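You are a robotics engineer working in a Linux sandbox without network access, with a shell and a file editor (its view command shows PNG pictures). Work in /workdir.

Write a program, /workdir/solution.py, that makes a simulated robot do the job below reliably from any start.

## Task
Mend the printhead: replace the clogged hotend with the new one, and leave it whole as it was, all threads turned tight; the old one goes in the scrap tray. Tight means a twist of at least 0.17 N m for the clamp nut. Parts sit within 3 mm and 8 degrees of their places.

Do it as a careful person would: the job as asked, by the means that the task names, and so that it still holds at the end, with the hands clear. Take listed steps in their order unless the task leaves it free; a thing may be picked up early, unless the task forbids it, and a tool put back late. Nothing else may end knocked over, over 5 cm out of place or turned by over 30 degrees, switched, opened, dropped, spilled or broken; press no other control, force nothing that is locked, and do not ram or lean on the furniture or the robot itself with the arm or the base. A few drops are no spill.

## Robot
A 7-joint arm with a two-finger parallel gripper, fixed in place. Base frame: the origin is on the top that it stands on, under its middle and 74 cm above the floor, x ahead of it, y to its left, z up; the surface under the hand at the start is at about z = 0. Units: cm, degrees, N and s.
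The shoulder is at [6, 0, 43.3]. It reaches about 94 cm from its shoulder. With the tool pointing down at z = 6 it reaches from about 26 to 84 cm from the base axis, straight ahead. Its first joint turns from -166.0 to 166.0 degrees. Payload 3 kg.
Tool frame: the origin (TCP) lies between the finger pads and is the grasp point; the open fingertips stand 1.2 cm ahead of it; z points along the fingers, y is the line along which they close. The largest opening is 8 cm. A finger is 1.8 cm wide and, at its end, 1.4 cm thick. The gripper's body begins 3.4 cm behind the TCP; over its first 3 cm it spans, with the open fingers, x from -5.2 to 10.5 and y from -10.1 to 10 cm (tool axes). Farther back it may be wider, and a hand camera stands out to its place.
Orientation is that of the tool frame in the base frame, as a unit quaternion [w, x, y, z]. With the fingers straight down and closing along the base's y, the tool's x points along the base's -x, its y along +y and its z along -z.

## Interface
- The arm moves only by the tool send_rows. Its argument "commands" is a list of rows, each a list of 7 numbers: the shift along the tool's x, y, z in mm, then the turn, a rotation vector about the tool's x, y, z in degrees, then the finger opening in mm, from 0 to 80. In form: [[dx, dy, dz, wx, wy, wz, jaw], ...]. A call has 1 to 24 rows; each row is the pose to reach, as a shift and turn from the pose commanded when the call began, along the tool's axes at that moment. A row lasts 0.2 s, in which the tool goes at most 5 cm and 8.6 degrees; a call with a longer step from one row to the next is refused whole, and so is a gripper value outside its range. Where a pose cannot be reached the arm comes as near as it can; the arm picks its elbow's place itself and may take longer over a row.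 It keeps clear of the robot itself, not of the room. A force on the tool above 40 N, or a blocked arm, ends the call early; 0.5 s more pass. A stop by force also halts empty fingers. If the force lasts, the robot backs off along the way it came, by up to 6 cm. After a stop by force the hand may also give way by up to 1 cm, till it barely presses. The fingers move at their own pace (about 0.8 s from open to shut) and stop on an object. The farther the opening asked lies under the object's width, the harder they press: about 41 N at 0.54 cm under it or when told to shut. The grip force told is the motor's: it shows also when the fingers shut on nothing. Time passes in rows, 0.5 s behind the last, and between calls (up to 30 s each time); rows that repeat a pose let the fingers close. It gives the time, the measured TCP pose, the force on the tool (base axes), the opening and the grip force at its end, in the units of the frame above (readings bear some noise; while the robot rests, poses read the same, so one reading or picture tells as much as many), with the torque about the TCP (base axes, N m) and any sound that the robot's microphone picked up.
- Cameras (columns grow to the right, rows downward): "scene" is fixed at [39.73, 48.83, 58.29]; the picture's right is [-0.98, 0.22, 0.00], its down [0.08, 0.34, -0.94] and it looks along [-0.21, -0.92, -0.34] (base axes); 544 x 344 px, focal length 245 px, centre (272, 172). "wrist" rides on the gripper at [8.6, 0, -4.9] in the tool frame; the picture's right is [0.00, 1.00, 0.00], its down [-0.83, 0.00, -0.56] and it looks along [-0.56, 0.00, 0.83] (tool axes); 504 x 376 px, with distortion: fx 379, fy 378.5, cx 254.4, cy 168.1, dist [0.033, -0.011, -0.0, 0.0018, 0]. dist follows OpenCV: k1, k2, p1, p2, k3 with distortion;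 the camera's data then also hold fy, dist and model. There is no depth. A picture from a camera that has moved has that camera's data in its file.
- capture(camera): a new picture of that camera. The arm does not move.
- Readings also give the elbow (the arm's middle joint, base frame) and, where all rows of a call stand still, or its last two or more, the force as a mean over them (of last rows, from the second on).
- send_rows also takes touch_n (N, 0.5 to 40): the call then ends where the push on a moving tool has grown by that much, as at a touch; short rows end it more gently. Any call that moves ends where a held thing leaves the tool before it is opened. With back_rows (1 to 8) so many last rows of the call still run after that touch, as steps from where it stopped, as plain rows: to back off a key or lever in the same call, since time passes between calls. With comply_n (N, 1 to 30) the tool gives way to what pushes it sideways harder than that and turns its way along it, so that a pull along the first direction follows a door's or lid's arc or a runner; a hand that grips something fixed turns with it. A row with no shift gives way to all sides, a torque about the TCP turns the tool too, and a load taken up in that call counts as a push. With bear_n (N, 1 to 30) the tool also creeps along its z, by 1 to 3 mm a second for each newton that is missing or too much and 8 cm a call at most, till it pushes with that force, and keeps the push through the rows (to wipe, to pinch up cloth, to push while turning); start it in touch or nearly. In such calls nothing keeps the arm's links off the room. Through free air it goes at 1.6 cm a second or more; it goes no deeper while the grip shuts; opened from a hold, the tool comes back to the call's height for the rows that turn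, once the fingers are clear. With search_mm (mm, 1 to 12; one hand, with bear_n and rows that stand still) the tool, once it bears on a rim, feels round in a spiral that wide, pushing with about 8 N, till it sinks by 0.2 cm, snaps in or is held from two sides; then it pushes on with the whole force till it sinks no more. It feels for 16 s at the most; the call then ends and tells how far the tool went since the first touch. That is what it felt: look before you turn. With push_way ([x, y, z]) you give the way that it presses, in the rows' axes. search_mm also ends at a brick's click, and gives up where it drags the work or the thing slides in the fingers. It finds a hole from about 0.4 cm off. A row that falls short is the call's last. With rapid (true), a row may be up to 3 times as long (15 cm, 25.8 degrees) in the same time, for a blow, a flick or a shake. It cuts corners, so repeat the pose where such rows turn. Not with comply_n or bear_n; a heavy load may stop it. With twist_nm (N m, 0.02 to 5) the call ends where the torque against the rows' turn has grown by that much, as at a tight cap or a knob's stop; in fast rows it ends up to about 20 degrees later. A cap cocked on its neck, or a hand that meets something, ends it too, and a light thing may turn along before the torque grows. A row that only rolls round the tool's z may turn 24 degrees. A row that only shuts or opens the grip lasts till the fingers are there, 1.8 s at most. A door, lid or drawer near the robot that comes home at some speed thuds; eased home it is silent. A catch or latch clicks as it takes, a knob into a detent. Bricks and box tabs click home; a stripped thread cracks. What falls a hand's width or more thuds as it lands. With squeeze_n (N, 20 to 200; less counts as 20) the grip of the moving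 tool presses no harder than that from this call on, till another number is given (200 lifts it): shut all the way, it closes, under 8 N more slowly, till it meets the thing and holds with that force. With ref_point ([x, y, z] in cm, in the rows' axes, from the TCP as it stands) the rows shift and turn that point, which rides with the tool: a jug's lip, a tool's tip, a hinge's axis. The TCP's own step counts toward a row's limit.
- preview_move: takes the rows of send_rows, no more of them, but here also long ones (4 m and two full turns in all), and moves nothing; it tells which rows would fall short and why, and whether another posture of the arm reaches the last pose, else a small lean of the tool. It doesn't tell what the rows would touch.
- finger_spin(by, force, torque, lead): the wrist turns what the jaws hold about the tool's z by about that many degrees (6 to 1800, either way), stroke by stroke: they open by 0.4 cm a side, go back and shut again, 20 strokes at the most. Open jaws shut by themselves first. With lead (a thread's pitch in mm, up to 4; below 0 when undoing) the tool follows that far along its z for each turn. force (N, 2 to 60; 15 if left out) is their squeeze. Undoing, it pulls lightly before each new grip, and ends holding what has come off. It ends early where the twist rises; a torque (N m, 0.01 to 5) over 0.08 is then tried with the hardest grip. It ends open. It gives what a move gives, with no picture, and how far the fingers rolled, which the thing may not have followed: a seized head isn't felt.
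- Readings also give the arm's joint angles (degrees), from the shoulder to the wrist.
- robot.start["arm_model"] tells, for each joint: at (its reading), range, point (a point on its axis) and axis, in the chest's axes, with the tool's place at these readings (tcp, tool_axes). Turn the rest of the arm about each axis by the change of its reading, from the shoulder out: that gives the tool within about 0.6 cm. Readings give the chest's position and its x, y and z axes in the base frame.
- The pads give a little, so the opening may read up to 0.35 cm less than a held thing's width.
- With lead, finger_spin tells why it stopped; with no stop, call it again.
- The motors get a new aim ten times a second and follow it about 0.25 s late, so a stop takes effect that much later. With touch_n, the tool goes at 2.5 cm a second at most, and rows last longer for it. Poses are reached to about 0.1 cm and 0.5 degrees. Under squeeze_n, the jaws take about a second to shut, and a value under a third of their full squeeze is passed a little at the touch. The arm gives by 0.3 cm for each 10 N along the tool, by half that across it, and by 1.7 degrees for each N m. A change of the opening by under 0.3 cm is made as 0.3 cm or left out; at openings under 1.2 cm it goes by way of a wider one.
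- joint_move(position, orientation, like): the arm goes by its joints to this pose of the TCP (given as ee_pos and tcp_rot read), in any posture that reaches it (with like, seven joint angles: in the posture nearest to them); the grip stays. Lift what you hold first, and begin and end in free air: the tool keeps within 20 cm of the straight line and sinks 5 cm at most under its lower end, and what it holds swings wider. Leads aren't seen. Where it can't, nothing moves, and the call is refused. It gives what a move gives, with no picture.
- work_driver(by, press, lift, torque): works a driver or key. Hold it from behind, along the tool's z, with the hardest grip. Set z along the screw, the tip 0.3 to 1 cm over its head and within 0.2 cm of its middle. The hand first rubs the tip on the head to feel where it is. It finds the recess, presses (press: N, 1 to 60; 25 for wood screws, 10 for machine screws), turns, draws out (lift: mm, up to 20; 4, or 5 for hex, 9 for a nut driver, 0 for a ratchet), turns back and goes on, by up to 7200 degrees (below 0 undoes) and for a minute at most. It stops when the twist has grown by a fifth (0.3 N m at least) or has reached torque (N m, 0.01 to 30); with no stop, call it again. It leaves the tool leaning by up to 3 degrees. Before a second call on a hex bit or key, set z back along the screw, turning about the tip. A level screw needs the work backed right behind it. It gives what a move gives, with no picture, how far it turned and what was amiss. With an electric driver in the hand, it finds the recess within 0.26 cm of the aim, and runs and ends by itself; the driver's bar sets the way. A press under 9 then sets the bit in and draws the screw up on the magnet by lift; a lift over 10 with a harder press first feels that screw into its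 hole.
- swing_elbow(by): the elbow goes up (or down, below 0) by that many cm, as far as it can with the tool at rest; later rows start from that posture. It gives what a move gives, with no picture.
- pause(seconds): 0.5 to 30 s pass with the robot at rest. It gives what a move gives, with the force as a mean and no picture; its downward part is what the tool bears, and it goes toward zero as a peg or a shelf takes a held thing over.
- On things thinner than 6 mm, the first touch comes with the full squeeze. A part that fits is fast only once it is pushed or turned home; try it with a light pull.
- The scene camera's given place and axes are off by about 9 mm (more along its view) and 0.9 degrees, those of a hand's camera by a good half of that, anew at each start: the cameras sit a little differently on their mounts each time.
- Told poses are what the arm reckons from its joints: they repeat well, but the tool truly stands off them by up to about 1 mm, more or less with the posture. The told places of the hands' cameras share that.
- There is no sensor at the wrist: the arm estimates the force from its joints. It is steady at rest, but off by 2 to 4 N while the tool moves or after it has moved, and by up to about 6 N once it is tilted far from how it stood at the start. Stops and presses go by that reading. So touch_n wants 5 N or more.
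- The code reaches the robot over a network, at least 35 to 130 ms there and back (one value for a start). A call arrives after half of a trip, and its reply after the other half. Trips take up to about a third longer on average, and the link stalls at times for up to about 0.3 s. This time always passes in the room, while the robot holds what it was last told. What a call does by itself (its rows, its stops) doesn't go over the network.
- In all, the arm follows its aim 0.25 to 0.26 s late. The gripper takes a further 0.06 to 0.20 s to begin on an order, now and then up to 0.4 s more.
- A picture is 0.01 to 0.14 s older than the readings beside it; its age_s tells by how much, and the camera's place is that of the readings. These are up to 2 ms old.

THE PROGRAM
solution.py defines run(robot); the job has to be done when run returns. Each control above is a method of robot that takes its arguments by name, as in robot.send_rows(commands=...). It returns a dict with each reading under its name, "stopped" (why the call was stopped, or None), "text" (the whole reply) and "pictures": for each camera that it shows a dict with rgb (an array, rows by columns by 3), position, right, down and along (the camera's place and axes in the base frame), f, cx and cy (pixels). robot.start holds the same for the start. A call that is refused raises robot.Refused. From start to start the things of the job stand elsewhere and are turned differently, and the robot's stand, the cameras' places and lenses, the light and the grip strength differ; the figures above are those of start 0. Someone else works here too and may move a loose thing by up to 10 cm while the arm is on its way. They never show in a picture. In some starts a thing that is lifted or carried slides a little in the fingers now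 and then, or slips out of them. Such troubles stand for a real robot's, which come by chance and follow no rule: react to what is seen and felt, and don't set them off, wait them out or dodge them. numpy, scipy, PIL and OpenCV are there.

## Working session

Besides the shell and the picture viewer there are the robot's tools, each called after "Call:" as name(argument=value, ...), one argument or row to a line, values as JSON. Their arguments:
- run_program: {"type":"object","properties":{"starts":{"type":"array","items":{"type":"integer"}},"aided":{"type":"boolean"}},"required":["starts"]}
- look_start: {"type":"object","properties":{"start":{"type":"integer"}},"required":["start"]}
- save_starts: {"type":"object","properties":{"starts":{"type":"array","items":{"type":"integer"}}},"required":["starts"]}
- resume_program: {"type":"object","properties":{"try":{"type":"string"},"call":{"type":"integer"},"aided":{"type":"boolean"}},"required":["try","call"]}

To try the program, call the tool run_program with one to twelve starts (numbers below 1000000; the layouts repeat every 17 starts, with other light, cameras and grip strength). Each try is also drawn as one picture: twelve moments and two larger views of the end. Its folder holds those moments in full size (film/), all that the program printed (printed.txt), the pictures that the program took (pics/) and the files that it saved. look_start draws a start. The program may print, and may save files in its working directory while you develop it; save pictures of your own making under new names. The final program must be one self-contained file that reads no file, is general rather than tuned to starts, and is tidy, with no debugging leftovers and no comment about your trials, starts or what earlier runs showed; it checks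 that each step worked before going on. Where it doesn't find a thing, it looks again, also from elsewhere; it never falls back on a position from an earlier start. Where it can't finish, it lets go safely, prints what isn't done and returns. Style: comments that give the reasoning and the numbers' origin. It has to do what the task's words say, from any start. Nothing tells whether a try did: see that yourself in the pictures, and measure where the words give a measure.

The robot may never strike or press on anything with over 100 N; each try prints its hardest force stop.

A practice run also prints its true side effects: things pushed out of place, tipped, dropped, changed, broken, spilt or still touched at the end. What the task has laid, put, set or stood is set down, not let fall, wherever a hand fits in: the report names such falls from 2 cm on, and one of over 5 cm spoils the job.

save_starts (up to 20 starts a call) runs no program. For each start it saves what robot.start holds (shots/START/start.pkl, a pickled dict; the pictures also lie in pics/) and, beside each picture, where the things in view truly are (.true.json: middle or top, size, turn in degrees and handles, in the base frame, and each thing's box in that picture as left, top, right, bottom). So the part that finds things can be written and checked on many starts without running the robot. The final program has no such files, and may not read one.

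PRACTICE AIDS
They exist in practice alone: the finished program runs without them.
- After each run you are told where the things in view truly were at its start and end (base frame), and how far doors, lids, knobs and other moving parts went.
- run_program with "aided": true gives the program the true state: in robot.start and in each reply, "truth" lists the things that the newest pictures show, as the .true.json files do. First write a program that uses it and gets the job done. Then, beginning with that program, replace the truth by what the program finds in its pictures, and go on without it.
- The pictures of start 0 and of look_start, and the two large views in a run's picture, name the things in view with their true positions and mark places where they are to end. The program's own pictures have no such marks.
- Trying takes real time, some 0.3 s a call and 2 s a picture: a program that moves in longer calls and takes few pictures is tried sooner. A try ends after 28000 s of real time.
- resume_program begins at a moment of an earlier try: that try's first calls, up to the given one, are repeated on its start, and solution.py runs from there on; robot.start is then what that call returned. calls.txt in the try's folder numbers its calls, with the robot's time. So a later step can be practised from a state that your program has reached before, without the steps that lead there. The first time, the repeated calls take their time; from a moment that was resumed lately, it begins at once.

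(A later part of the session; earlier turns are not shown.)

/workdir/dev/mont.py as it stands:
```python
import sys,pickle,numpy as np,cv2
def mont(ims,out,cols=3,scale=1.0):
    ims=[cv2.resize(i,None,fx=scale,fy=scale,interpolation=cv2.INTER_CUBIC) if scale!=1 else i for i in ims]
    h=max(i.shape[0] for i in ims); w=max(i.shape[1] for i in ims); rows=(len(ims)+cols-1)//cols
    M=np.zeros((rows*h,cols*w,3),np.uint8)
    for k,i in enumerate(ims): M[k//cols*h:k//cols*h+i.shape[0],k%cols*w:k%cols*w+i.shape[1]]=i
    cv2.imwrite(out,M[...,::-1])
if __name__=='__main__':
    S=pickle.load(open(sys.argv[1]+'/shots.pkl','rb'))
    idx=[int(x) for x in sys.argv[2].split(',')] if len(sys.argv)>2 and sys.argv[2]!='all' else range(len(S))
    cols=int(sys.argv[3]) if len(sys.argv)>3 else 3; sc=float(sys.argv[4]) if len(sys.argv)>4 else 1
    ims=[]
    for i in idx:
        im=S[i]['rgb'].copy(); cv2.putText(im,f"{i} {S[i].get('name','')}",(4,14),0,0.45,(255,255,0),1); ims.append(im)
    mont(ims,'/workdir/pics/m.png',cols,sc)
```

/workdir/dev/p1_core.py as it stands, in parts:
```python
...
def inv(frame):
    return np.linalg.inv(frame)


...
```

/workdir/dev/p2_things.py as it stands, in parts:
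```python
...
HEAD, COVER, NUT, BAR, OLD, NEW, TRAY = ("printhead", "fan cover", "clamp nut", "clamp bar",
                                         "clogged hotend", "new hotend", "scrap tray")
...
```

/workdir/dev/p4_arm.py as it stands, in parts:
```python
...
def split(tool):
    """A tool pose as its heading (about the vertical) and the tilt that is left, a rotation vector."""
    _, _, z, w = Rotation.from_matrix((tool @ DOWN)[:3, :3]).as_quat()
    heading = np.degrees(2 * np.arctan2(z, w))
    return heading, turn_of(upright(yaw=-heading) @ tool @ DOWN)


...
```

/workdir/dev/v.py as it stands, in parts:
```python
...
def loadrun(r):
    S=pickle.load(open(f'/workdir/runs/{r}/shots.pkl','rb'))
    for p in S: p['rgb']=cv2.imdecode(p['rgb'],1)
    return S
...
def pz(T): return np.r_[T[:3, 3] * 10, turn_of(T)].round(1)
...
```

Call:
run_program(
  starts=[100,101,102,103,104,105,106,107,108,109,110,111],
  aided=true,
)

```text
start 100: the program ran to its end; ended at 440 s after 121 calls; force stops 0; side effects: none; picture: runs/021_start100/film.png
truly, at the start (base frame, cm): new hotend middle [22.4, -22.8, 1.1], turned 166.0 degrees; fan cover middle [40.0, -27.0, 5.1], turned 180.0 degrees; clogged hotend middle [40.0, -25.4, 3.3], turned 180.0 degrees; scrap tray top [69.0, -29.0, 0.4], turned 180.0 degrees; scrap tray middle [69.0, -29.0, 1.3], turned 180.0 degrees
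truly, at the end (base frame, cm): new hotend middle [22.4, -22.8, 1.1], turned 166.0 degrees; clamp bar middle [40.0, -28.0, 4.6], turned 180.0 degrees; clamp nut middle [41.7, -29.9, 3.2], turned -173.0 degrees; fan cover middle [52.1, -11.0, 2.9], turned 180.0 degrees; clogged hotend middle [40.0, -25.4, 3.3], turned 180.0 degrees; scrap tray top [69.0, -29.0, 0.4], turned 180.0 degrees; printhead leaflet middle [44.9, -56.9, 13.3], turned 173.0 degrees; scrap tray middle [69.0, -29.0, 1.3], turned 180.0 degrees
plan ['remove:nutc', 'remove:barc']
survey [ 39.99 -26.99] 179.82 new [ 17.6  -4.1   0.  -13.9] tray [-28.7   2.1   0.    0.3]
 SWING #8 c31 1.2
  PREVIEW park would fall short: row 6, 7, 8, 9, 10, 11 (row 6: joint 7 at its end (1 is at the shoulder); short by 0.6 cm and 151.0 degrees; ano
  PREVIEW park would fall short: row 6, 7 (row 6: joint 7 at its end (1 is at the shoulder); short by 0.6 cm and 133.0 degrees; another posture o
SLIP remove:nutc at [-2.2  2.4  7.4] 
 INSPECT #15 c60 clamp nut True 16 [0.63] [-1.6  2.9  3.2] up [ 0.5  -0.    0.87] foot 2.32
 INSPECT #18 c67 clamp nut True 2 [0.61] [-1.6  2.9  3.2] up [0.48 0.   0.88] foot 2.27
 there #20 c72 clamp nut False [0.21] [ -1.7   2.6   2.6 -91.5]
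 there #22 c77 clamp nut False [0.22] [ -1.7   2.6   2.6 -91.5]
 there #24 c82 clamp nut False [0.22] [ -1.7   2.6   2.6 -91.5]
 there #26 c87 clamp nut False [0.2] [ -1.7   2.6   2.6 -91.5]
 there #28 c92 clamp nut False [0.22] [ -1.7   2.6   2.6 -91.5]
 there #30 c97 clamp nut False [0.24] [ -1.7   2.6   2.6 -91.5]
 there #32 c102 clamp nut False [0.26] [ -1.7   2.6   2.6 -91.5]
 there #34 c107 clamp nut False [0.21] [ -1.7   2.6   2.6 -91.5]
 there #36 c112 clamp nut False [0.19] [ -1.7   2.6   2.6 -91.5]
 there #38 c117 clamp nut False [0.21] [ -1.7   2.6   2.6 -91.5]
Stopped, because the clamp nut can't be picked up. Not done: take out the clamp nut; take out the clamp bar; take out the clogged hotend; put in the new hotend; put in the clamp bar; put in the clamp nut; put in the fan cover.
twist [121.   96.7]

start 101: the program ran to its end; ended at 793 s after 270 calls; force stops 0; side effects: none; picture: runs/021_start101/film.png
truly, at the start (base frame, cm): new hotend middle [49.5, 9.4, 1.1], turned -159.0 degrees; fan cover middle [61.5, 16.3, 5.1], turned -135.0 degrees; clogged hotend middle [60.3, 17.4, 3.3], turned -135.0 degrees; scrap tray top [83.4, 35.4, 0.4], turned -135.0 degrees
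truly, at the end (base frame, cm): new hotend middle [49.5, 9.4, 1.1], turned -159.0 degrees; clamp bar middle [62.2, 15.6, 4.6], turned -135.0 degrees; clamp nut middle [69.8, 21.9, 0.7], turned 57.0 degrees; fan cover middle [47.3, 30.3, 2.9], turned -135.0 degrees; clogged hotend middle [60.3, 17.4, 3.3], turned -135.0 degrees; scrap tray top [83.4, 35.4, 0.4], turned -135.0 degrees; printhead leaflet middle [82.1, 1.6, 13.3], turned -147.0 degrees; scrap tray middle [83.4, 35.4, 1.3], turned -135.0 degrees
plan ['remove:nutc', 'install:nutc']
survey [61.43 16.34] -134.66 new [ 13.5  -3.7   0.  -21.3] tray [ -28.7    2.2    0.  -179.7]
SLIP remove:nutc at [-6.2  1.8  7.2] 
 INSPECT #15 c57 clamp nut True 16 [0.58] [-9.9  1.8  0.6] up [-0.02 -0.02 -1.  ] foot -0.14
 INSPECT #18 c64 clamp nut True 2 [0.56] [-9.9  1.9  0.6] up [-0.01 -0.03 -1.  ] foot -0.13
 there #20 c70 clamp nut True [0.44] [-9.8  1.9  1.3  0. ]
 INSPECT #23 c80 clamp nut True 3 [0.57] [-9.9  1.8  0.6] up [-0.01 -0.01 -1.  ] foot -0.12
 there #24 c82 clamp nut True [0.5] [-9.9  1.8  1.3  0. ]
 there #25 c87 clamp nut True [0.46] [-9.8  1.9  1.3  0. ]
 INSPECT #28 c97 clamp nut True 3 [0.57] [-9.9  1.9  0.6] up [-0.01 -0.01 -1.  ] foot -0.09
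 INSPECT #33 c115 clamp nut True 3 [0.57] [-9.8  1.9  0.6] up [-0.01 -0.01 -1.  ] foot -0.1
 there #35 c123 clamp nut True [0.48] [-9.8  1.9  1.3  0. ]
 INSPECT #38 c133 clamp nut True 3 [0.55] [-9.9  1.9  0.6] up [-0.02 -0.01 -1.  ] foot -0.11
 there #40 c143 clamp nut True [0.43] [-9.8  1.8  1.3  0. ]
 INSPECT #43 c153 clamp nut True 3 [0.57] [-9.9  1.8  0.6] up [-0.03 -0.01 -1.  ] foot -0.12
 there #45 c163 clamp nut True [0.46] [-9.8  1.9  1.3  0. ]
 INSPECT #48 c173 clamp nut True 3 [0.55] [-9.9  1.9  0.7] up [-0.02 -0.01 -1.  ] foot -0.07
 there #50 c184 clamp nut True [0.45] [-9.8  1.8  1.3  0. ]
 INSPECT #53 c194 clamp nut True 3 [0.59] [-9.9  1.9  0.6] up [-0.01 -0.02 -1.  ] foot -0.12
 there #55 c207 clamp nut True [0.44] [-9.9  2.   1.3  0. ]
 INSPECT #58 c217 clamp nut True 3 [0.57] [-9.9  1.9  0.7] up [-0.02 -0.01 -1.  ] foot -0.07
 there #60 c231 clamp nut True [0.44] [-9.9  1.8  1.3  0. ]
 INSPECT #63 c241 clamp nut True 3 [0.57] [-9.9  1.8  0.6] up [-0.01 -0.   -1.  ] foot -0.09
 there #64 c243 clamp nut True [0.5] [-9.9  1.9  1.3  0. ]
 there #65 c255 clamp nut True [0.45] [-9.8  1.8  1.3  0. ]
 INSPECT #68 c266 clamp nut True 3 [0.56] [-9.9  1.9  0.6] up [-0.02 -0.02 -1.  ] foot -0.12
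Stopped, because the clamp nut can't be picked up. Not done: take out the clamp nut; take out the clamp bar; take out the clogged hotend; put in the new hotend; put in the clamp bar; put in the clamp nut; put in the fan cover.
twist [56.8 59.7]

start 102: the program ran to its end; ended at 356 s after 94 calls; force stops 0; side effects: none; picture: runs/021_start102/film.png
truly, at the start (base frame, cm): new hotend middle [42.4, -30.0, 1.1], turned -142.0 degrees; fan cover middle [55.0, -32.0, 5.1], turned 180.0 degrees; clogged hotend middle [55.0, -30.4, 3.3], turned 180.0 degrees; scrap tray top [84.0, -34.0, 0.4], turned 180.0 degrees; test cube middle [15.0, -66.0, 1.3], turned -160.0 degrees; test cube middle [9.0, -63.0, 1.3], turned -115.0 degrees; printed pot middle [-1.0, -67.0, 3.5], turned 180.0 degrees
truly, at the end (base frame, cm): new hotend middle [42.4, -30.0, 1.1], turned -142.0 degrees; clamp bar middle [35.0, -36.0, 0.5], turned -180.0 degrees; clamp nut middle [69.1, -30.1, 0.7], turned 145.0 degrees; fan cover middle [55.0, -12.1, 2.9], turned 180.0 degrees; clogged hotend middle [37.0, -22.1, 1.1], turned 180.0 degrees; scrap tray top [84.0, -34.0, 0.4], turned 180.0 degrees; printhead leaflet middle [61.9, -54.9, 13.3], turned -173.0 degrees
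plan ['install:nutc', 'install:hotn']
survey [ 55.01 -31.99] 179.98 new [12.6 -2.   0.  38. ] tray [-28.8   2.1   0.    0.1]
 seated #10 c34 clamp nut True [0.52, 0.54]
  PREVIEW park would fall short: row 6, 7, 8, 9, 10, 11 (row 6: joint 7 at its end (1 is at the shoulder); short by 0.7 cm and 145.0 degrees; ano
  PREVIEW scrap would fall short: row 9, 10, 11 (row 9: joint 7 at its end (1 is at the shoulder); short by 0.8 cm and 93.0 degrees; no clear post
  PREVIEW scrap would fall short: row 9, 10, 11 (row 9: joint 7 at its end (1 is at the shoulder); short by 0.8 cm and 90.0 degrees; another postu
Stopped, because the scrap tray is out of reach. Not done: take out the clogged hotend; put in the new hotend; put in the clamp bar; put in the clamp nut; put in the fan cover.
twist [55.  51.3]

start 103: the program ran to its end; ended at 352 s after 104 calls; force stops 0; side effects: none; picture: runs/021_start103/film.png
truly, at the start (base frame, cm): new hotend middle [21.2, 36.5, 1.1], turned -114.0 degrees; fan cover middle [22.0, 50.0, 5.1], turned -90.0 degrees; clogged hotend middle [20.4, 50.0, 3.3], turned -90.0 degrees; scrap tray top [24.0, 79.0, 0.4], turned -90.0 degrees
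truly, at the end (base frame, cm): new hotend middle [21.2, 36.5, 1.1], turned -114.0 degrees; clamp bar middle [14.0, 65.9, 0.5], turned -90.0 degrees; clamp nut middle [22.1, 62.0, 0.7], turned -94.0 degrees; fan cover middle [1.9, 50.0, 2.9], turned -90.0 degrees; clogged hotend middle [12.1, 32.0, 1.1], turned -90.0 degrees; scrap tray top [24.0, 79.0, 0.4], turned -90.0 degrees; printhead leaflet middle [44.3, 42.5, 13.3], turned -100.0 degrees
plan ['remove:hotc', 'install:covf']
survey [22.06 49.92] -89.96 new [ 13.5  -0.9   0.  -24.5] tray [ -28.6    2.1    0.  -179.7]
 SWING #6 c18 4.5
  PREVIEW park would fall short: row 6, 7, 8, 9, 10, 11 (row 6: joint 7 at its end (1 is at the shoulder); short by 0.7 cm and 138.0 degrees; ano
  PREVIEW scrap would fall short: row 8, 9, 10, 11 (row 8: joint 7 at its end (1 is at the shoulder); short by 0.6 cm and 77.0 degrees; another po
  PREVIEW scrap would fall short: row 9, 10, 11 (row 9: joint 7 at its end (1 is at the shoulder); short by 0.8 cm and 95.0 degrees; another postu
  PREVIEW scrap would fall short: row 8, 9, 10, 11 (row 8: joint 7 at its end (1 is at the shoulder); short by 0.6 cm and 75.0 degrees; another po
  PREVIEW scrap would fall short: row 9, 10, 11 (row 9: joint 7 at its end (1 is at the shoulder); short by 0.8 cm and 93.0 degrees; another postu
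  PREVIEW scrap would fall short: row 8, 9, 10, 11 (row 8: joint 7 at its end (1 is at the shoulder); short by 0.6 cm and 73.0 degrees; another po
  PREVIEW scrap would fall short: row 9, 10, 11 (row 9: joint 7 at its end (1 is at the shoulder); short by 0.7 cm and 92.0 degrees; another postu
  PREVIEW scrap would fall short: row 8, 9, 10, 11 (row 8: joint 7 at its end (1 is at the shoulder); short by 0.6 cm and 69.0 degrees; another po
  PREVIEW scrap would fall short: row 9, 10, 11 (row 9: joint 7 at its end (1 is at the shoulder); short by 0.8 cm and 89.0 degrees; another postu
  PREVIEW scrap would fall short: row 8, 9, 10, 11 (row 8: joint 7 at its end (1 is at the shoulder); short by 0.5 cm and 66.0 degrees; another po
  PREVIEW scrap would fall short: row 9, 10, 11 (row 9: joint 7 at its end (1 is at the shoulder); short by 0.7 cm and 86.0 degrees; another postu
  PREVIEW scrap would fall short: row 8, 9, 10, 11 (row 8: joint 7 at its end (1 is at the shoulder); short by 0.5 cm and 63.0 degrees; another po
Stopped, because the scrap tray is out of reach. Not done: take out the clogged hotend; put in the new hotend; put in the clamp bar; put in the clamp nut; put in the fan cover.
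twist [83.3 71.2]

start 104: the program ran to its end; ended at 646 s after 177 calls; force stops 0; side effects: none; picture: runs/021_start104/film.png
truly, at the start (base frame, cm): new hotend middle [25.3, 31.4, 1.1], turned -117.0 degrees; fan cover middle [40.3, 37.5, 5.1], turned -135.0 degrees; clogged hotend middle [39.1, 38.6, 3.3], turned -135.0 degrees; scrap tray top [62.2, 56.6, 0.4], turned -135.0 degrees; printhead leaflet middle [66.4, 25.1, 13.3], turned -124.0 degrees; test cube middle [36.1, -14.8, 1.3], turned -115.0 degrees; test cube middle [29.7, -17.0, 1.3], turned -70.0 degrees
truly, at the end (base frame, cm): clogged hotend middle [54.5, 45.9, 1.1], turned -135.0 degrees; scrap tray top [62.2, 56.6, 0.4], turned -135.0 degrees; scrap tray middle [62.2, 56.6, 1.3], turned -135.0 degrees; printhead leaflet middle [66.4, 25.1, 13.3], turned -124.0 degrees; safety goggles middle [94.7, 49.5, 3.7], turned -120.0 degrees
91.1]
 INSPECT #32 c107 clamp bar True 16 [0.72] [13.5  4.3  0.5] up [0. 0. 1.] foot 0.0
 SWING #32 c109 3.8
 INSPECT #35 c116 clamp bar True 2 [0.64] [13.5  4.3  0.5] up [0. 0. 1.] foot 0.0
 there #37 c121 clamp bar False [0.0] [ 13.5   4.3   0.  169.5]
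 there #38 c123 clamp bar False [0.0] [ 13.5   4.3   0.  169.5]
 FIND #38 c123 clamp bar True [0.0, 0.0, 0.76] [ 19.8   7.2   0.  173.5]
  PREVIEW scrap would fall short: row 7, 8, 9, 10, 11 (row 7: joint 7 at its end (1 is at the shoulder); short by 0.9 cm and 106.0 degrees; anothe
  PREVIEW scrap would fall short: row 8, 9, 10, 11 (row 8: joint 7 at its end (1 is at the shoulder); short by 1.0 cm and 117.0 degrees; another p
  PREVIEW scrap would fall short: row 7, 8, 9, 10, 11 (row 7: joint 7 at its end (1 is at the shoulder); short by 0.9 cm and 105.0 degrees; anothe
  PREVIEW scrap would fall short: row 8, 9, 10, 11 (row 8: joint 7 at its end (1 is at the shoulder); short by 1.0 cm and 116.0 degrees; another p
  PREVIEW scrap would fall short: row 7, 8, 9, 10, 11 (row 7: joint 7 at its end (1 is at the shoulder); short by 0.9 cm and 103.0 degrees; anothe
  PREVIEW scrap would fall short: row 8, 9, 10, 11 (row 8: joint 7 at its end (1 is at the shoulder); short by 0.9 cm and 115.0 degrees; another p
  PREVIEW scrap would fall short: row 7, 8, 9, 10, 11 (row 7: joint 7 at its end (1 is at the shoulder); short by 0.8 cm and 102.0 degrees; anothe
  PREVIEW scrap would fall short: row 8, 9, 10, 11 (row 8: joint 7 at its end (1 is at the shoulder); short by 0.9 cm and 112.0 degrees; another p
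  PREVIEW scrap would fall short: row 7, 8, 9, 10, 11 (row 7: joint 7 at its end (1 is at the shoulder); short by 0.9 cm and 99.0 degrees; another
  PREVIEW scrap would fall short: row 8, 9, 10, 11 (row 8: joint 7 at its end (1 is at the shoulder); short by 0.9 cm and 110.0 degrees; another p
  PREVIEW scrap would fall short: row 7, 8, 9, 10, 11 (row 7: joint 7 at its end (1 is at the shoulder); short by 0.8 cm and 98.0 degrees; another
  PREVIEW scrap would fall short: row 8, 9, 10, 11 (row 8: joint 7 at its end (1 is at the shoulder); short by 0.9 cm and 108.0 degrees; another p
  PREVIEW scrap would fall short: row 7, 8, 9, 10, 11 (row 7: joint 7 at its end (1 is at the shoulder); short by 0.8 cm and 94.0 degrees; another
Stopped, because the scrap tray is out of reach. Not done: take out the clogged hotend; put in the new hotend; put in the clamp bar; put in the clamp nut; put in the fan cover.
twist [100.4 127.1]

start 105: the program ran to its end; ended at 504 s after 126 calls; force stops 1, the hardest at 49 N; side effects: none; picture: runs/021_start105/film.png
truly, at the start (base frame, cm): new hotend middle [50.1, 10.0, 1.1], turned -108.0 degrees; fan cover middle [61.5, 16.3, 5.1], turned -135.0 degrees; clogged hotend middle [60.3, 17.4, 3.3], turned -135.0 degrees; scrap tray top [83.4, 35.4, 0.4], turned -135.0 degrees
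truly, at the end (base frame, cm): new hotend middle [50.1, 10.0, 1.1], turned -108.0 degrees; clamp bar middle [38.9, 27.5, 0.5], turned -45.0 degrees; clamp nut middle [72.9, 22.0, 0.7], turned -167.0 degrees; fan cover middle [58.6, 36.1, 2.9], turned -135.0 degrees; clogged hotend middle [60.5, 17.6, 3.3], turned -139.0 degrees; scrap tray top [83.4, 35.4, 0.4], turned -135.0 degrees; printhead leaflet middle [73.3, -10.5, 13.3], turned -137.0 degrees; scrap tray middle [83.4, 35.4, 1.3], turned -135.0 degrees
plan ['remove:barc', 'remove:hotc']
survey [61.41 16.35] -134.62 new [12.3 -3.7  0.  31.7] tray [ -28.6    2.1    0.  -179.9]
 HELD #11 c39 clamp nut hand [-0.9  0.2  0.3  0.  -0.1 -0. ] first [ 0.2  0.   0.3 -0.  -0.1  0. ]
  PREVIEW park would fall short: row 6, 7, 8, 9, 10 (row 6: joint 7 at its end (1 is at the shoulder); short by 0.6 cm and 134.0 degrees; another
  PREVIEW park would fall short: row 6, 7, 8, 9, 10 (row 6: joint 7 at its end (1 is at the shoulder); short by 0.6 cm and 130.0 degrees; another
SLIP remove:barc at [ 2.9 -5.5  6.6] 
 INSPECT #18 c76 clamp bar True 16 [0.66] [ 2.6 -6.3  1.7] up [-0.38 -0.09  0.92] foot -0.01
 INSPECT #21 c83 clamp bar True 2 [0.67] [ 2.6 -6.2  1.7] up [-0.37 -0.06  0.93] foot -0.0
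 GRIP #23 c91 clamp bar True 1.24 lean [ -0. -12.  -0.] [-0.5  0.   1.5]
 DOWN remove:barc #23 c96 -0.96
 INSPECT #26 c104 clamp bar True 3 [0.66] [  7.9 -23.9   0.5] up [0. 0. 1.] foot 0.0
 INSPECT #30 c113 clogged hotend True 3 [0.63] [-0.4 -0.5  1. ] up [-0.06  0.11  0.99] foot -0.33
 seated #30 c113 clogged hotend False [0.5, 0.63]
 there #32 c118 clogged hotend False [0.07] [ -0.9  -0.5  -0.1 176.8]
  STOP remove:hotc/pick_up:hotc/go c122 [61.93, 17.47, 5.45] [2.1, -2.0, 0.2] stopped in row 22: the force on the tool passed its limit at
Stopped, because the arm was stopped on its way (stopped in row 22: the force on the tool passed its limit at 49 N (the readings are from after the stop); the commanded pose is now the measured one). Not done: take out the clogged hotend; put in the new hotend; put in the clamp bar; put in the clamp nut; put in the fan cover.
twist [57.6 60.1]

start 106: the program ran to its end; ended at 354 s after 105 calls; force stops 0; side effects: none; picture: runs/021_start106/film.png
truly, at the start (base frame, cm): new hotend middle [21.7, 36.8, 1.1], turned -59.0 degrees; fan cover middle [27.0, 50.0, 5.1], turned -90.0 degrees; clogged hotend middle [25.4, 50.0, 3.3], turned -90.0 degrees; scrap tray top [29.0, 79.0, 0.4], turned -90.0 degrees
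truly, at the end (base frame, cm): new hotend middle [21.7, 36.8, 1.1], turned -59.0 degrees; clamp bar middle [31.0, 64.0, 0.5], turned -60.0 degrees; clamp nut middle [31.1, 36.0, 0.7], turned -120.0 degrees; fan cover middle [11.0, 62.1, 2.9], turned -90.0 degrees; clogged hotend middle [13.1, 42.0, 1.1], turned -90.0 degrees; scrap tray top [29.0, 79.0, 0.4], turned -90.0 degrees
plan ['remove:hotc', 'install:nutc']
survey [27.02 49.97] -89.84 new [13.2 -5.3  0.  31.4] tray [ -28.9    2.2    0.  -179.8]
 SWING #6 c18 3.3
  PREVIEW park would fall short: row 6, 7, 8, 9, 10, 11 (row 6: joint 7 at its end (1 is at the shoulder); short by 0.5 cm and 142.0 degrees; ano
  PREVIEW park would fall short: row 6, 7, 8, 9, 10, 11 (row 6: joint 7 at its end (1 is at the shoulder); short by 0.4 cm and 141.0 degrees; ano
  PREVIEW scrap would fall short: row 8, 9, 10, 11 (row 8: joint 7 at its end (1 is at the shoulder); short by 0.7 cm and 78.0 degrees; another po
  PREVIEW scrap would fall short: row 8, 9, 10, 11 (row 8: joint 7 at its end (1 is at the shoulder); short by 0.6 cm and 76.0 degrees; another po
  PREVIEW scrap would fall short: row 9, 10, 11 (row 9: joint 7 at its end (1 is at the shoulder); short by 0.8 cm and 95.0 degrees; another postu
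  PREVIEW scrap would fall short: row 8, 9, 10, 11 (row 8: joint 7 at its end (1 is at the shoulder); short by 0.6 cm and 73.0 degrees; another po
  PREVIEW scrap would fall short: row 9, 10, 11 (row 9: joint 7 at its end (1 is at the shoulder); short by 0.8 cm and 93.0 degrees; another postu
  PREVIEW scrap would fall short: row 8, 9, 10, 11 (row 8: joint 7 at its end (1 is at the shoulder); short by 0.6 cm and 70.0 degrees; another po
  PREVIEW scrap would fall short: row 9, 10, 11 (row 9: joint 7 at its end (1 is at the shoulder); short by 0.8 cm and 90.0 degrees; another postu
  PREVIEW scrap would fall short: row 8, 9, 10, 11 (row 8: joint 7 at its end (1 is at the shoulder); short by 0.6 cm and 67.0 degrees; another po
  PREVIEW scrap would fall short: row 9, 10, 11 (row 9: joint 7 at its end (1 is at the shoulder); short by 0.7 cm and 88.0 degrees; another postu
  PREVIEW scrap would fall short: row 8, 9, 10, 11 (row 8: joint 7 at its end (1 is at the shoulder); short by 0.5 cm and 64.0 degrees; another po
Stopped, because the scrap tray is out of reach. Not done: take out the clogged hotend; put in the new hotend; put in the clamp bar; put in the clamp nut; put in the fan cover.
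twist [72.3 68.8]

start 107: the program ran to its end; ended at 350 s after 107 calls; force stops 0; side effects: none; picture: runs/021_start107/film.png
truly, at the start (base frame, cm): new hotend middle [44.7, 3.7, 1.1], turned -161.0 degrees; fan cover middle [54.4, 16.3, 5.1], turned -135.0 degrees; clogged hotend middle [53.3, 17.4, 3.3], turned -135.0 degrees; scrap tray top [76.4, 35.4, 0.4], turned -135.0 degrees
truly, at the end (base frame, cm): new hotend middle [44.7, 3.7, 1.1], turned -161.0 degrees; fan cover middle [40.5, 30.5, 2.9], turned -135.0 degrees; clogged hotend middle [37.5, 10.7, 1.1], turned -136.0 degrees; scrap tray top [76.4, 35.4, 0.4], turned -135.0 degrees; printhead leaflet middle [73.5, -4.3, 13.3], turned -126.0 degrees
c18 0.2
 HELD #12 c46 clamp nut hand [-1.2  0.  -1.   0.  -0.  -0. ] first [ 0.  0. -1.  0. -0.  0.]
  PREVIEW park would fall short: row 6, 7, 8, 9, 10, 11 (row 6: joint 7 at its end (1 is at the shoulder); short by 0.7 cm and 140.0 degrees; ano
  PREVIEW scrap would fall short: row 9, 10, 11 (row 9: joint 7 at its end (1 is at the shoulder); short by 0.8 cm and 95.0 degrees; another postu
  PREVIEW scrap would fall short: row 8, 9, 10, 11 (row 8: joint 7 at its end (1 is at the shoulder); short by 0.6 cm and 75.0 degrees; another po
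  PREVIEW scrap would fall short: row 9, 10, 11 (row 9: joint 7 at its end (1 is at the shoulder); short by 0.8 cm and 93.0 degrees; another postu
  PREVIEW scrap would fall short: row 8, 9, 10, 11 (row 8: joint 7 at its end (1 is at the shoulder); short by 0.6 cm and 72.0 degrees; another po
  PREVIEW scrap would fall short: row 9, 10, 11 (row 9: joint 7 at its end (1 is at the shoulder); short by 0.7 cm and 91.0 degrees; another postu
  PREVIEW scrap would fall short: row 8, 9, 10, 11 (row 8: joint 7 at its end (1 is at the shoulder); short by 0.6 cm and 69.0 degrees; another po
  PREVIEW scrap would fall short: row 9, 10, 11 (row 9: joint 7 at its end (1 is at the shoulder); short by 0.8 cm and 89.0 degrees; another postu
  PREVIEW scrap would fall short: row 8, 9, 10, 11 (row 8: joint 7 at its end (1 is at the shoulder); short by 0.5 cm and 67.0 degrees; another po
  PREVIEW scrap would fall short: row 9, 10, 11 (row 9: joint 7 at its end (1 is at the shoulder); short by 0.7 cm and 86.0 degrees; another postu
  PREVIEW scrap would fall short: row 8, 9, 10, 11 (row 8: joint 7 at its end (1 is at the shoulder); short by 0.5 cm and 64.0 degrees; another po
  PREVIEW scrap would fall short: row 9, 10, 11 (row 9: joint 7 at its end (1 is at the shoulder); short by 0.7 cm and 84.0 degrees; another postu
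  PREVIEW scrap would fall short: row 8, 9, 10, 11 (row 8: joint 7 at its end (1 is at the shoulder); short by 0.4 cm and 61.0 degrees; another po
  PREVIEW scrap would fall short: row 9, 10, 11 (row 9: joint 7 at its end (1 is at the shoulder); short by 0.6 cm and 81.0 degrees; another postu
  PREVIEW scrap would fall short: row 8, 9, 10, 11 (row 8: joint 7 at its end (1 is at the shoulder); short by 0.4 cm and 57.0 degrees; another po
Stopped, because the scrap tray is out of reach. Not done: take out the clogged hotend; put in the new hotend; put in the clamp bar; put in the clamp nut; put in the fan cover.
twist [73.6 66.3]

start 108: the program ran to its end; ended at 344 s after 107 calls; force stops 0; side effects: none; picture: runs/021_start108/film.png
truly, at the start (base frame, cm): new hotend middle [37.2, 5.8, 1.1], turned -117.0 degrees; fan cover middle [54.4, 16.3, 5.1], turned -135.0 degrees; clogged hotend middle [53.3, 17.4, 3.3], turned -135.0 degrees; scrap tray top [76.4, 35.4, 0.4], turned -135.0 degrees; test cube middle [50.2, -36.1, 1.3], turned -115.0 degrees; printhead leaflet middle [65.6, -3.8, 13.3], turned -140.0 degrees; test cube middle [43.8, -38.2, 1.3], turned -70.0 degrees; printed pot middle [39.6, -48.1, 3.5], turned -135.0 degrees
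truly, at the end (base frame, cm): new hotend middle [37.2, 5.8, 1.1], turned -117.0 degrees; clamp bar middle [67.2, 26.2, 0.5], turned -135.0 degrees; clamp nut middle [60.2, 27.6, 0.7], turned -137.0 degrees; fan cover middle [40.4, 30.5, 2.9], turned -135.0 degrees; clogged hotend middle [60.2, 35.9, 1.1], turned -135.0 degrees; scrap tray top [76.4, 35.4, 0.4], turned -135.0 degrees; scrap tray middle [76.4, 35.4, 1.3], turned -135.0 degrees; printhead leaflet middle [65.6, -3.8, 13.3], turned -140.0 degrees
 hand [-1.1  0.   0.3 -0.   0.  -0. ] first [ 0.1  0.   0.3  0.   0.  -0. ]
  PREVIEW park would fall short: row 6, 7, 8, 9, 10, 11 (row 6: joint 7 at its end (1 is at the shoulder); short by 0.7 cm and 140.0 degrees; ano
  PREVIEW scrap would fall short: row 9, 10, 11 (row 9: joint 7 at its end (1 is at the shoulder); short by 0.8 cm and 95.0 degrees; another postu
  PREVIEW scrap would fall short: row 8, 9, 10, 11 (row 8: joint 7 at its end (1 is at the shoulder); short by 0.6 cm and 75.0 degrees; another po
  PREVIEW scrap would fall short: row 9, 10, 11 (row 9: joint 7 at its end (1 is at the shoulder); short by 0.8 cm and 93.0 degrees; another postu
  PREVIEW scrap would fall short: row 8, 9, 10, 11 (row 8: joint 7 at its end (1 is at the shoulder); short by 0.6 cm and 73.0 degrees; another po
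  PREVIEW scrap would fall short: row 9, 10, 11 (row 9: joint 7 at its end (1 is at the shoulder); short by 0.7 cm and 91.0 degrees; another postu
  PREVIEW scrap would fall short: row 8, 9, 10, 11 (row 8: joint 7 at its end (1 is at the shoulder); short by 0.6 cm and 69.0 degrees; another po
  PREVIEW scrap would fall short: row 9, 10, 11 (row 9: joint 7 at its end (1 is at the shoulder); short by 0.8 cm and 89.0 degrees; another postu
  PREVIEW scrap would fall short: row 8, 9, 10, 11 (row 8: joint 7 at its end (1 is at the shoulder); short by 0.6 cm and 67.0 degrees; another po
  PREVIEW scrap would fall short: row 9, 10, 11 (row 9: joint 7 at its end (1 is at the shoulder); short by 0.7 cm and 87.0 degrees; another postu
  PREVIEW scrap would fall short: row 8, 9, 10, 11 (row 8: joint 7 at its end (1 is at the shoulder); short by 0.5 cm and 64.0 degrees; another po
  PREVIEW scrap would fall short: row 9, 10, 11 (row 9: joint 7 at its end (1 is at the shoulder); short by 0.7 cm and 84.0 degrees; another postu
  PREVIEW scrap would fall short: row 8, 9, 10, 11 (row 8: joint 7 at its end (1 is at the shoulder); short by 0.5 cm and 61.0 degrees; another po
  PREVIEW scrap would fall short: row 9, 10, 11 (row 9: joint 7 at its end (1 is at the shoulder); short by 0.7 cm and 81.0 degrees; another postu
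  PREVIEW scrap would fall short: row 8, 9, 10, 11 (row 8: joint 7 at its end (1 is at the shoulder); short by 0.5 cm and 57.0 degrees; another po
Stopped, because the scrap tray is out of reach. Not done: take out the clogged hotend; put in the new hotend; put in the clamp bar; put in the clamp nut; put in the fan cover.
 DOWN park #18 c101 0.21
twist [83.5 66.3]

start 109: the program ran to its end; ended at 450 s after 133 calls; force stops 0; side effects: none; picture: runs/021_start109/film.png
truly, at the start (base frame, cm): new hotend middle [43.7, 12.0, 1.1], turned -122.0 degrees; fan cover middle [58.0, 19.8, 5.1], turned -135.0 degrees; clogged hotend middle [56.8, 21.0, 3.3], turned -135.0 degrees; scrap tray top [79.9, 38.9, 0.4], turned -135.0 degrees
truly, at the end (base frame, cm): new hotend middle [43.7, 12.0, 1.1], turned -122.0 degrees; clamp bar middle [62.6, 31.1, 0.5], turned -158.0 degrees; fan cover middle [43.8, 33.9, 2.9], turned -135.0 degrees; clogged hotend middle [56.8, 21.0, 3.3], turned -135.0 degrees; scrap tray top [79.9, 38.9, 0.4], turned -135.0 degrees; printhead leaflet middle [74.5, 0.4, 13.3], turned -149.0 degrees; scrap tray middle [79.9, 38.9, 1.3], turned -135.0 degrees
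plan ['install:barc', 'remove:barc']
survey [58.05 19.76] -134.49 new [15.6 -4.5  0.  13.5] tray [-28.6   2.2   0.  179.9]
 GRIP #11 c42 clamp nut True 2.4 lean [-1. -0. -0.] [0.   0.   1.55]
SLIP remove:barc at [-14.3  -6.5   4.5] 
 INSPECT #17 c72 clamp bar True 16 [0.88] [-6.9  1.3 -0.2] up [ 0.   -0.99  0.14] foot -1.05
 INSPECT #20 c79 clamp bar True 2 [0.94] [-7.   0.4 -0.1] up [-0.   -0.99 -0.13] foot -0.98
 there #22 c84 clamp bar False [0.0] [ -7.5   0.4  -0.1 -90. ]
 there #24 c89 clamp bar False [0.0] [ -7.5   0.4  -0.1 -90.3]
 there #26 c94 clamp bar False [0.0] [ -7.5   0.4  -0.1 -90.2]
 there #28 c99 clamp bar False [0.0] [ -7.5   0.4  -0.1 -90. ]
 there #30 c104 clamp bar False [0.0] [ -7.5   0.4  -0.1 -90. ]
 there #32 c109 clamp bar False [0.0] [ -7.5   0.4  -0.1 -90.3]
 there #34 c114 clamp bar False [0.0] [ -7.5   0.4  -0.1 -89.9]
 there #36 c119 clamp bar False [0.0] [ -7.4   0.4  -0.1 -89.9]
 there #38 c124 clamp bar False [0.0] [ -7.4   0.4  -0.1 -90.1]
 there #40 c129 clamp bar False [0.0] [ -7.5   0.2  -0.1 -90.2]
Stopped, because the clamp bar can't be picked up. Not done: take out the clamp bar; take out the clogged hotend; put in the new hotend; put in the clamp bar; put in the clamp nut; put in the fan cover.
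twist [64.3 49.4]

start 110: the program ran to its end; ended at 438 s after 112 calls; force stops 0; side effects: none; picture: runs/021_start110/film.png
truly, at the start (base frame, cm): new hotend middle [28.2, -31.0, 1.1], turned 155.0 degrees; fan cover middle [50.0, -22.0, 5.1], turned 180.0 degrees; clogged hotend middle [50.0, -20.4, 3.3], turned 180.0 degrees; scrap tray top [79.0, -24.0, 0.4], turned 180.0 degrees
truly, at the end (base frame, cm): new hotend middle [28.2, -31.0, 1.1], turned 155.0 degrees; clamp bar middle [50.0, -23.0, 4.6], turned 180.0 degrees; fan cover middle [34.0, -9.9, 2.9], turned -180.0 degrees; clogged hotend middle [50.2, -20.4, 3.3], turned 176.0 degrees; scrap tray top [79.0, -24.0, 0.4], turned 180.0 degrees; printhead leaflet middle [54.6, -48.9, 13.3], turned -172.0 degrees; scrap tray middle [79.0, -24.0, 1.3], turned 180.0 degrees
plan ['install:barc', 'remove:nutc']
survey [ 50.01 -21.98] 179.94 new [ 21.7   9.    0.  -23.7] tray [-28.7   2.2   0.    0.3]
 SWING #6 c17 1.2
  PREVIEW park would fall short: row 6, 7, 8, 9, 10 (row 6: joint 7 at its end (1 is at the shoulder); short by 0.6 cm and 132.0 degrees; another
SLIP remove:nutc at [ 1.4 -0.7  8.4] 
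 INSPECT #15 c59 clamp nut False 16 [0.19] [ 1.4 -0.7  7.6] up [-0.  0.  1.] foot 6.87
 INSPECT #18 c66 clamp nut False 16 [0.08] [ 1.4 -0.7  7.6] up [-0.  0.  1.] foot 6.87
 INSPECT #21 c73 clamp nut False 16 [0.11] [ 1.4 -0.7  7.6] up [-0.  0.  1.] foot 6.87
 INSPECT #24 c80 clamp nut False 16 [0.0] [ 1.4 -0.7  7.6] up [-0.  0.  1.] foot 6.87
  REACH remove:nutc/recover/inspect:nutc/swing [32.2, 6.5, 24.1] [-36.4, -51.4, 71.8, 173.8, 67.7, 53.5, 50.6] ["out of reach, approached as far as the arm can: row 1 (row 1: the arm would meet the robot's body; short by 2.7 cm and 0.0 degrees)"]
 SWING #25 c85 0.9
 SWING #26 c89 0.1
 INSPECT #27 c91 clamp nut False 16 [0.04] [ 1.4 -0.7  7.6] up [-0.  0.  1.] foot 6.87
 SWING #27 c93 11.7
 INSPECT #30 c99 clamp nut False 16 [0.0] [ 1.4 -0.7  7.6] up [-0.  0.  1.] foot 6.87
 INSPECT #33 c108 clamp nut False 16 [0.1] [ 1.4 -0.7  7.6] up [-0.  0.  1.] foot 6.87
Stopped, because the clamp nut is nowhere to be seen. Not done: take out the clamp nut; take out the clamp bar; take out the clogged hotend; put in the new hotend; put in the clamp bar; put in the clamp nut; put in the fan cover.
twist [73.  67.7]

start 111: the program ran to its end; ended at 294 s after 57 calls; force stops 0; side effects: none; picture: runs/021_start111/film.png
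truly, at the start (base frame, cm): new hotend middle [35.0, -9.3, 1.1], turned -163.0 degrees; fan cover middle [47.4, 9.2, 5.1], turned -135.0 degrees; clogged hotend middle [46.2, 10.4, 3.3], turned -135.0 degrees; scrap tray top [69.3, 28.3, 0.4], turned -135.0 degrees; printhead leaflet middle [58.7, -12.8, 13.3], turned -130.0 degrees; test cube middle [43.1, -43.1, 1.3], turned -115.0 degrees
truly, at the end (base frame, cm): new hotend middle [35.0, -9.3, 1.1], turned -163.0 degrees; clamp bar middle [48.1, 8.5, 4.6], turned -135.0 degrees; clamp nut middle [36.6, -0.6, 0.7], turned 75.0 degrees; fan cover middle [44.4, 29.0, 2.9], turned -135.0 degrees; clogged hotend middle [46.2, 10.4, 3.3], turned -135.0 degrees; scrap tray top [69.3, 28.3, 0.4], turned -135.0 degrees; printhead leaflet middle [58.7, -12.8, 13.3], turned -130.0 degrees
plan ['remove:nutc', 'install:hotn']
survey [47.4   9.23] -134.84 new [ 21.9   4.4   0.  -28.8] tray [-28.6   2.2   0.  180. ]
 SWING #6 c17 1.5
SLIP remove:nutc at [13.9 -2.   3.1] 
  REACH remove:nutc/recover/inspect:nutc/go [34.83, 2.05, 16.41] [-55.0, 2.3, 52.7, 173.7, -20.3, 5.5, -118.3] ["out of reach, approached as far as the arm can: row 18 (row 18: the arm would meet the robot's body; short by 0.4 cm and 7.0 degrees)"]
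  REACH remove:nutc/recover/inspect:nutc/go [34.83, 2.07, 16.4] [-54.9, 2.4, 52.6, 173.7, -20.3, 5.5, -118.3] ["out of reach, approached as far as the arm can: row 1 (row 1: the arm would meet the robot's body; short by 0.4 cm and 7.0 degrees)"]
Stopped, because the arm can't reach where it should go. Not done: take out the clamp nut; take out the clamp bar; take out the clogged hotend; put in the new hotend; put in the clamp bar; put in the clamp nut; put in the fan cover.
  REACH  [34.83, 2.07, 16.4] [-54.9, 2.4, 52.6, 173.7, -20.3, 5.5, -118.3] ['out of reach, approached as far as the arm can: row 1 (row 1: joint 4 at its end (1 is at the shoulder); short by 1.7 cm and 0.0 degrees)']
twist [143.3  74.9]
```

```bash
cd /workdir/dev; python3 v.py 021_start100:16,19,20+021_start101:17,19,20+021_start110:13,14,15 3 1; ls /workdir/runs/021_start110/film
```

```text
00_0s.png
01_12s.png
02_25s.png
03_52s.png
04_66s.png
05_77s.png
06_224s.png
07_272s.png
08_319s.png
09_365s.png
10_410s.png
11_438s.png
```

View /workdir/pics/m.png

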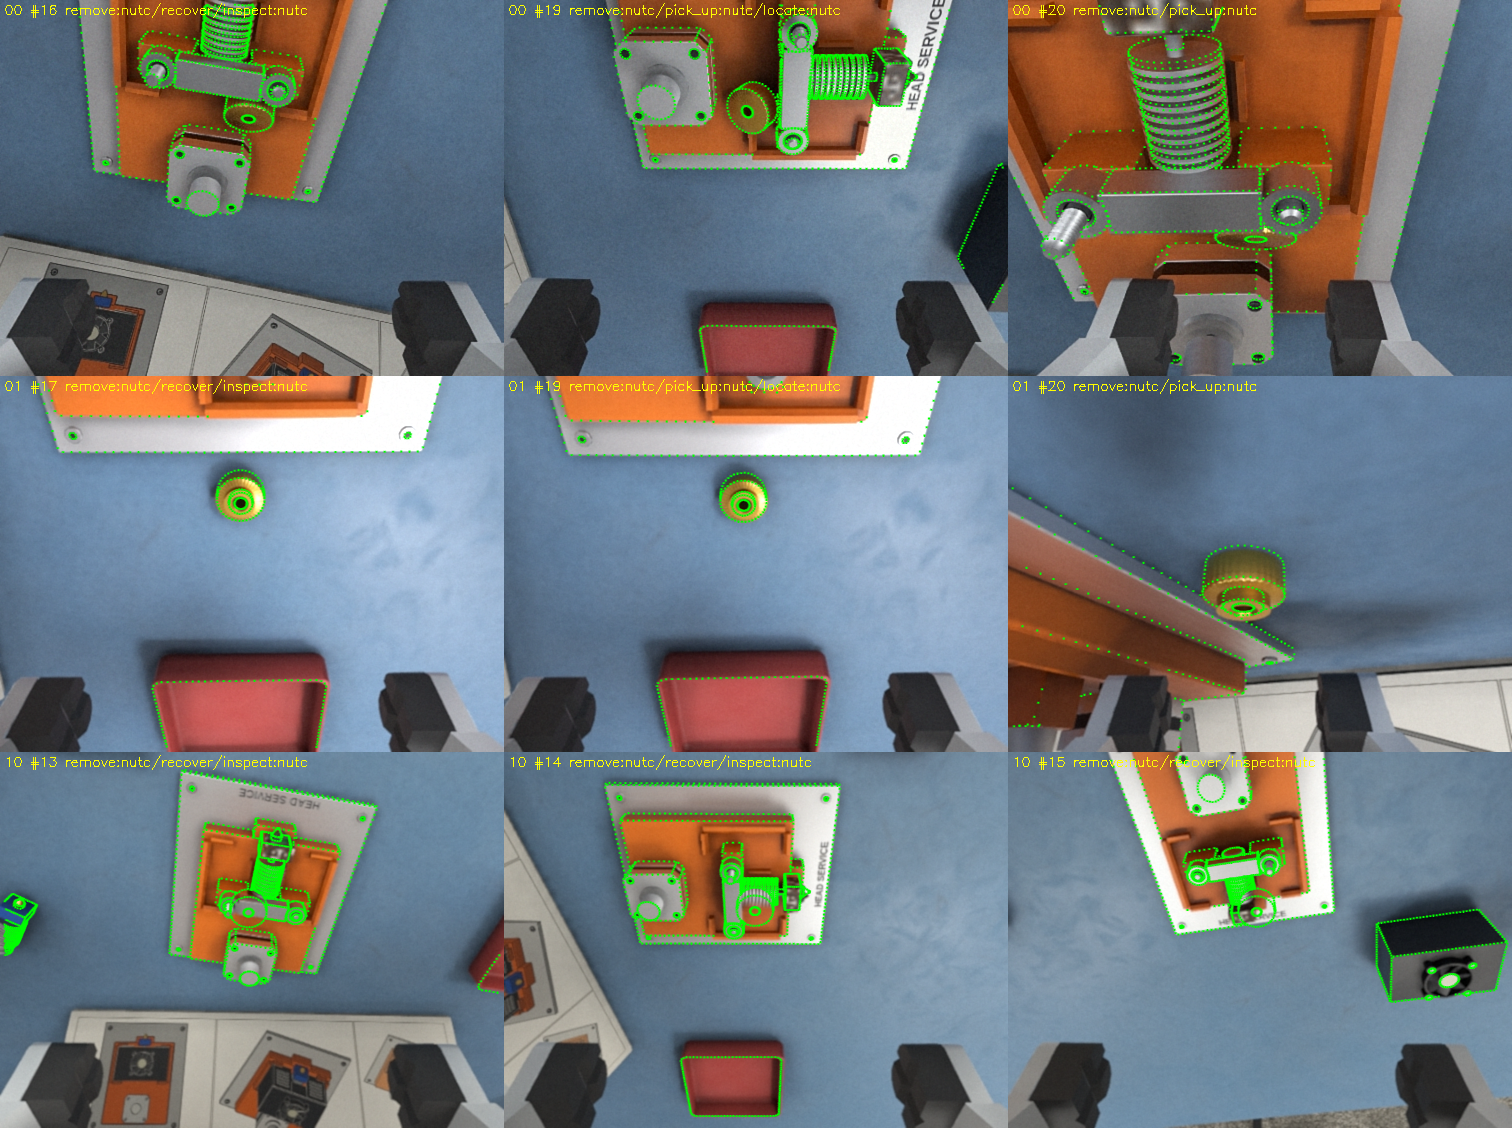

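View /workdir/runs/021_start110/film.png

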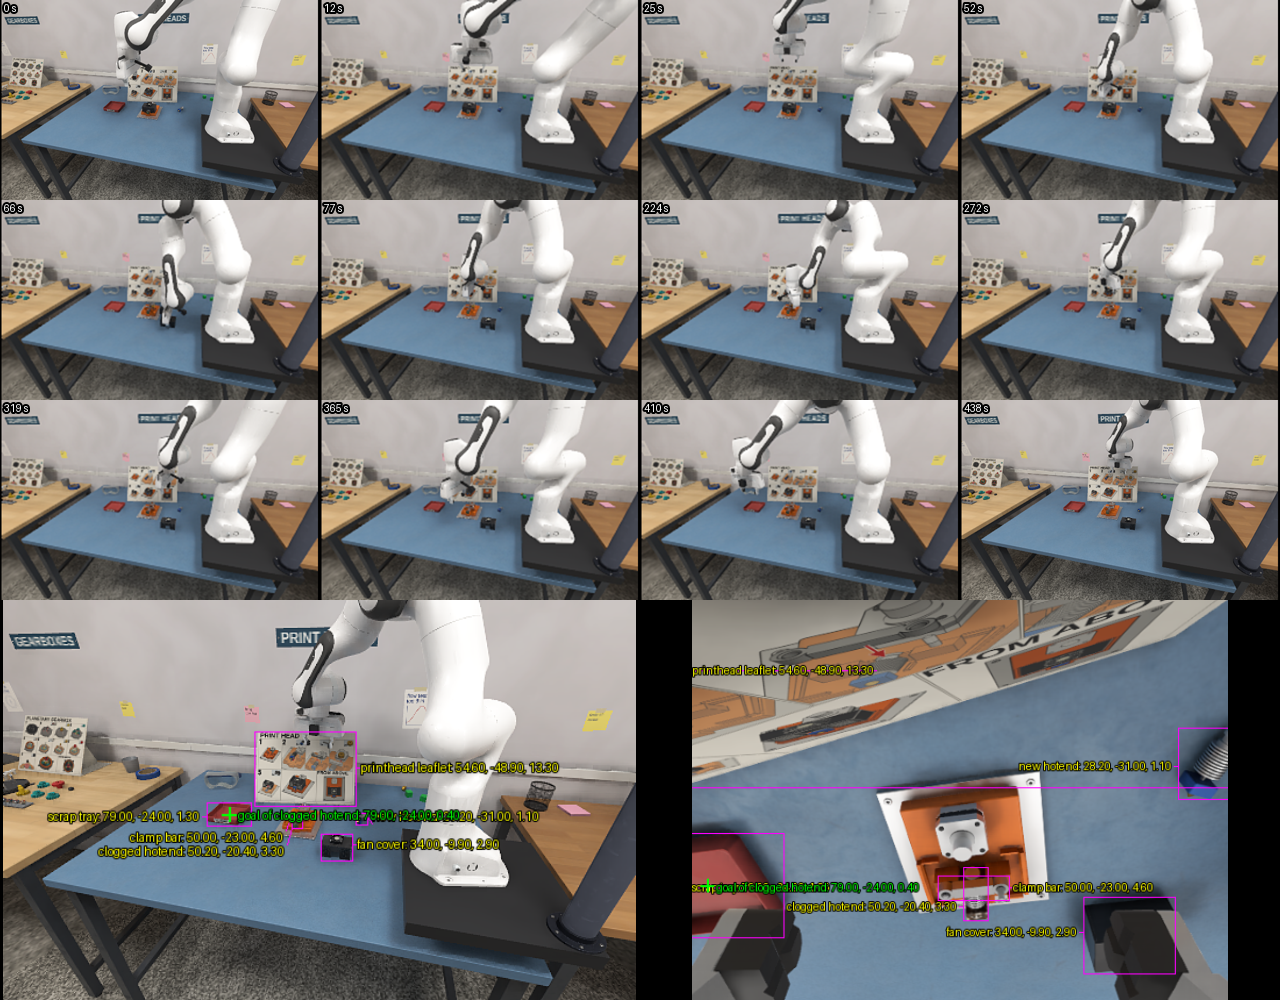

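```bash
cd /workdir/dev; python3 - <<'E'
from v import *
S=loadrun('021_start110')
for i in range(12,len(S)):
    p=S[i]; t=[(o['name'],o.get('middle')) for o in (p['truth'] or []) if 'nut' in o['name']]
    if t: print(i,p['name'],t)
print(S[13]['truth'][0])
S=loadrun('021_start101')
for i in (20,25,29,30):
    p=S[i]; print(i,p['name'],pz(inv(p['places'][HEAD])@p['tool']),split(p['tool']))
E
sed -n 66,76p /workdir/runs/021_start101/calls.txt; ls /workdir/runs/021_start101
```

```text
12 remove:nutc/unscrew/close_on:nutc [('clamp nut', None)]
{'name': 'new hotend', 'centre': [28.2, -31.0, 1.1], 'size': [2.2, 2.2, 6.7], 'yaw': 155.0, 'tilt': 90, 'foot_top_z': [0.0, 2.2]}
20 remove:nutc/pick_up:nutc [-99.2  17.6  45.3 -79.1 137.   16.8] (np.float64(105.20571092497728), array([ 0.1 , 24.19,  0.  ]))
25 remove:nutc/pick_up:nutc [-98.9  16.7  52.9 -76.5 132.5  20.4] (np.float64(105.21698325112759), array([-0.08, 29.69,  0.  ]))
29 remove:nutc/pick_up:nutc/locate:nutc [-95.7  18.2 136.7 179.7   0.3  -0.4] (np.float64(225.38951118118308), array([-0.27,  0.24, -0.  ]))
30 remove:nutc/pick_up:nutc [-100.    16.5   51.1 -126.6  -73.   -56.8] (np.float64(-74.86935786313545), array([ -0.33, -48.12,  -0.  ]))
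66 332.2 s capture
67 339.7 s send_rows
68 339.8 s capture
69 340.5 s preview_move
70 346.3 s send_rows
71 347.1 s send_rows
72 347.2 s capture
73 348.4 s send_rows
74 351.4 s send_rows
75 352.1 s send_rows
76 353.9 s send_rows
calls.txt
film
film.png
others.pkl
pics
printed.txt
shots.pkl
solution.py
```

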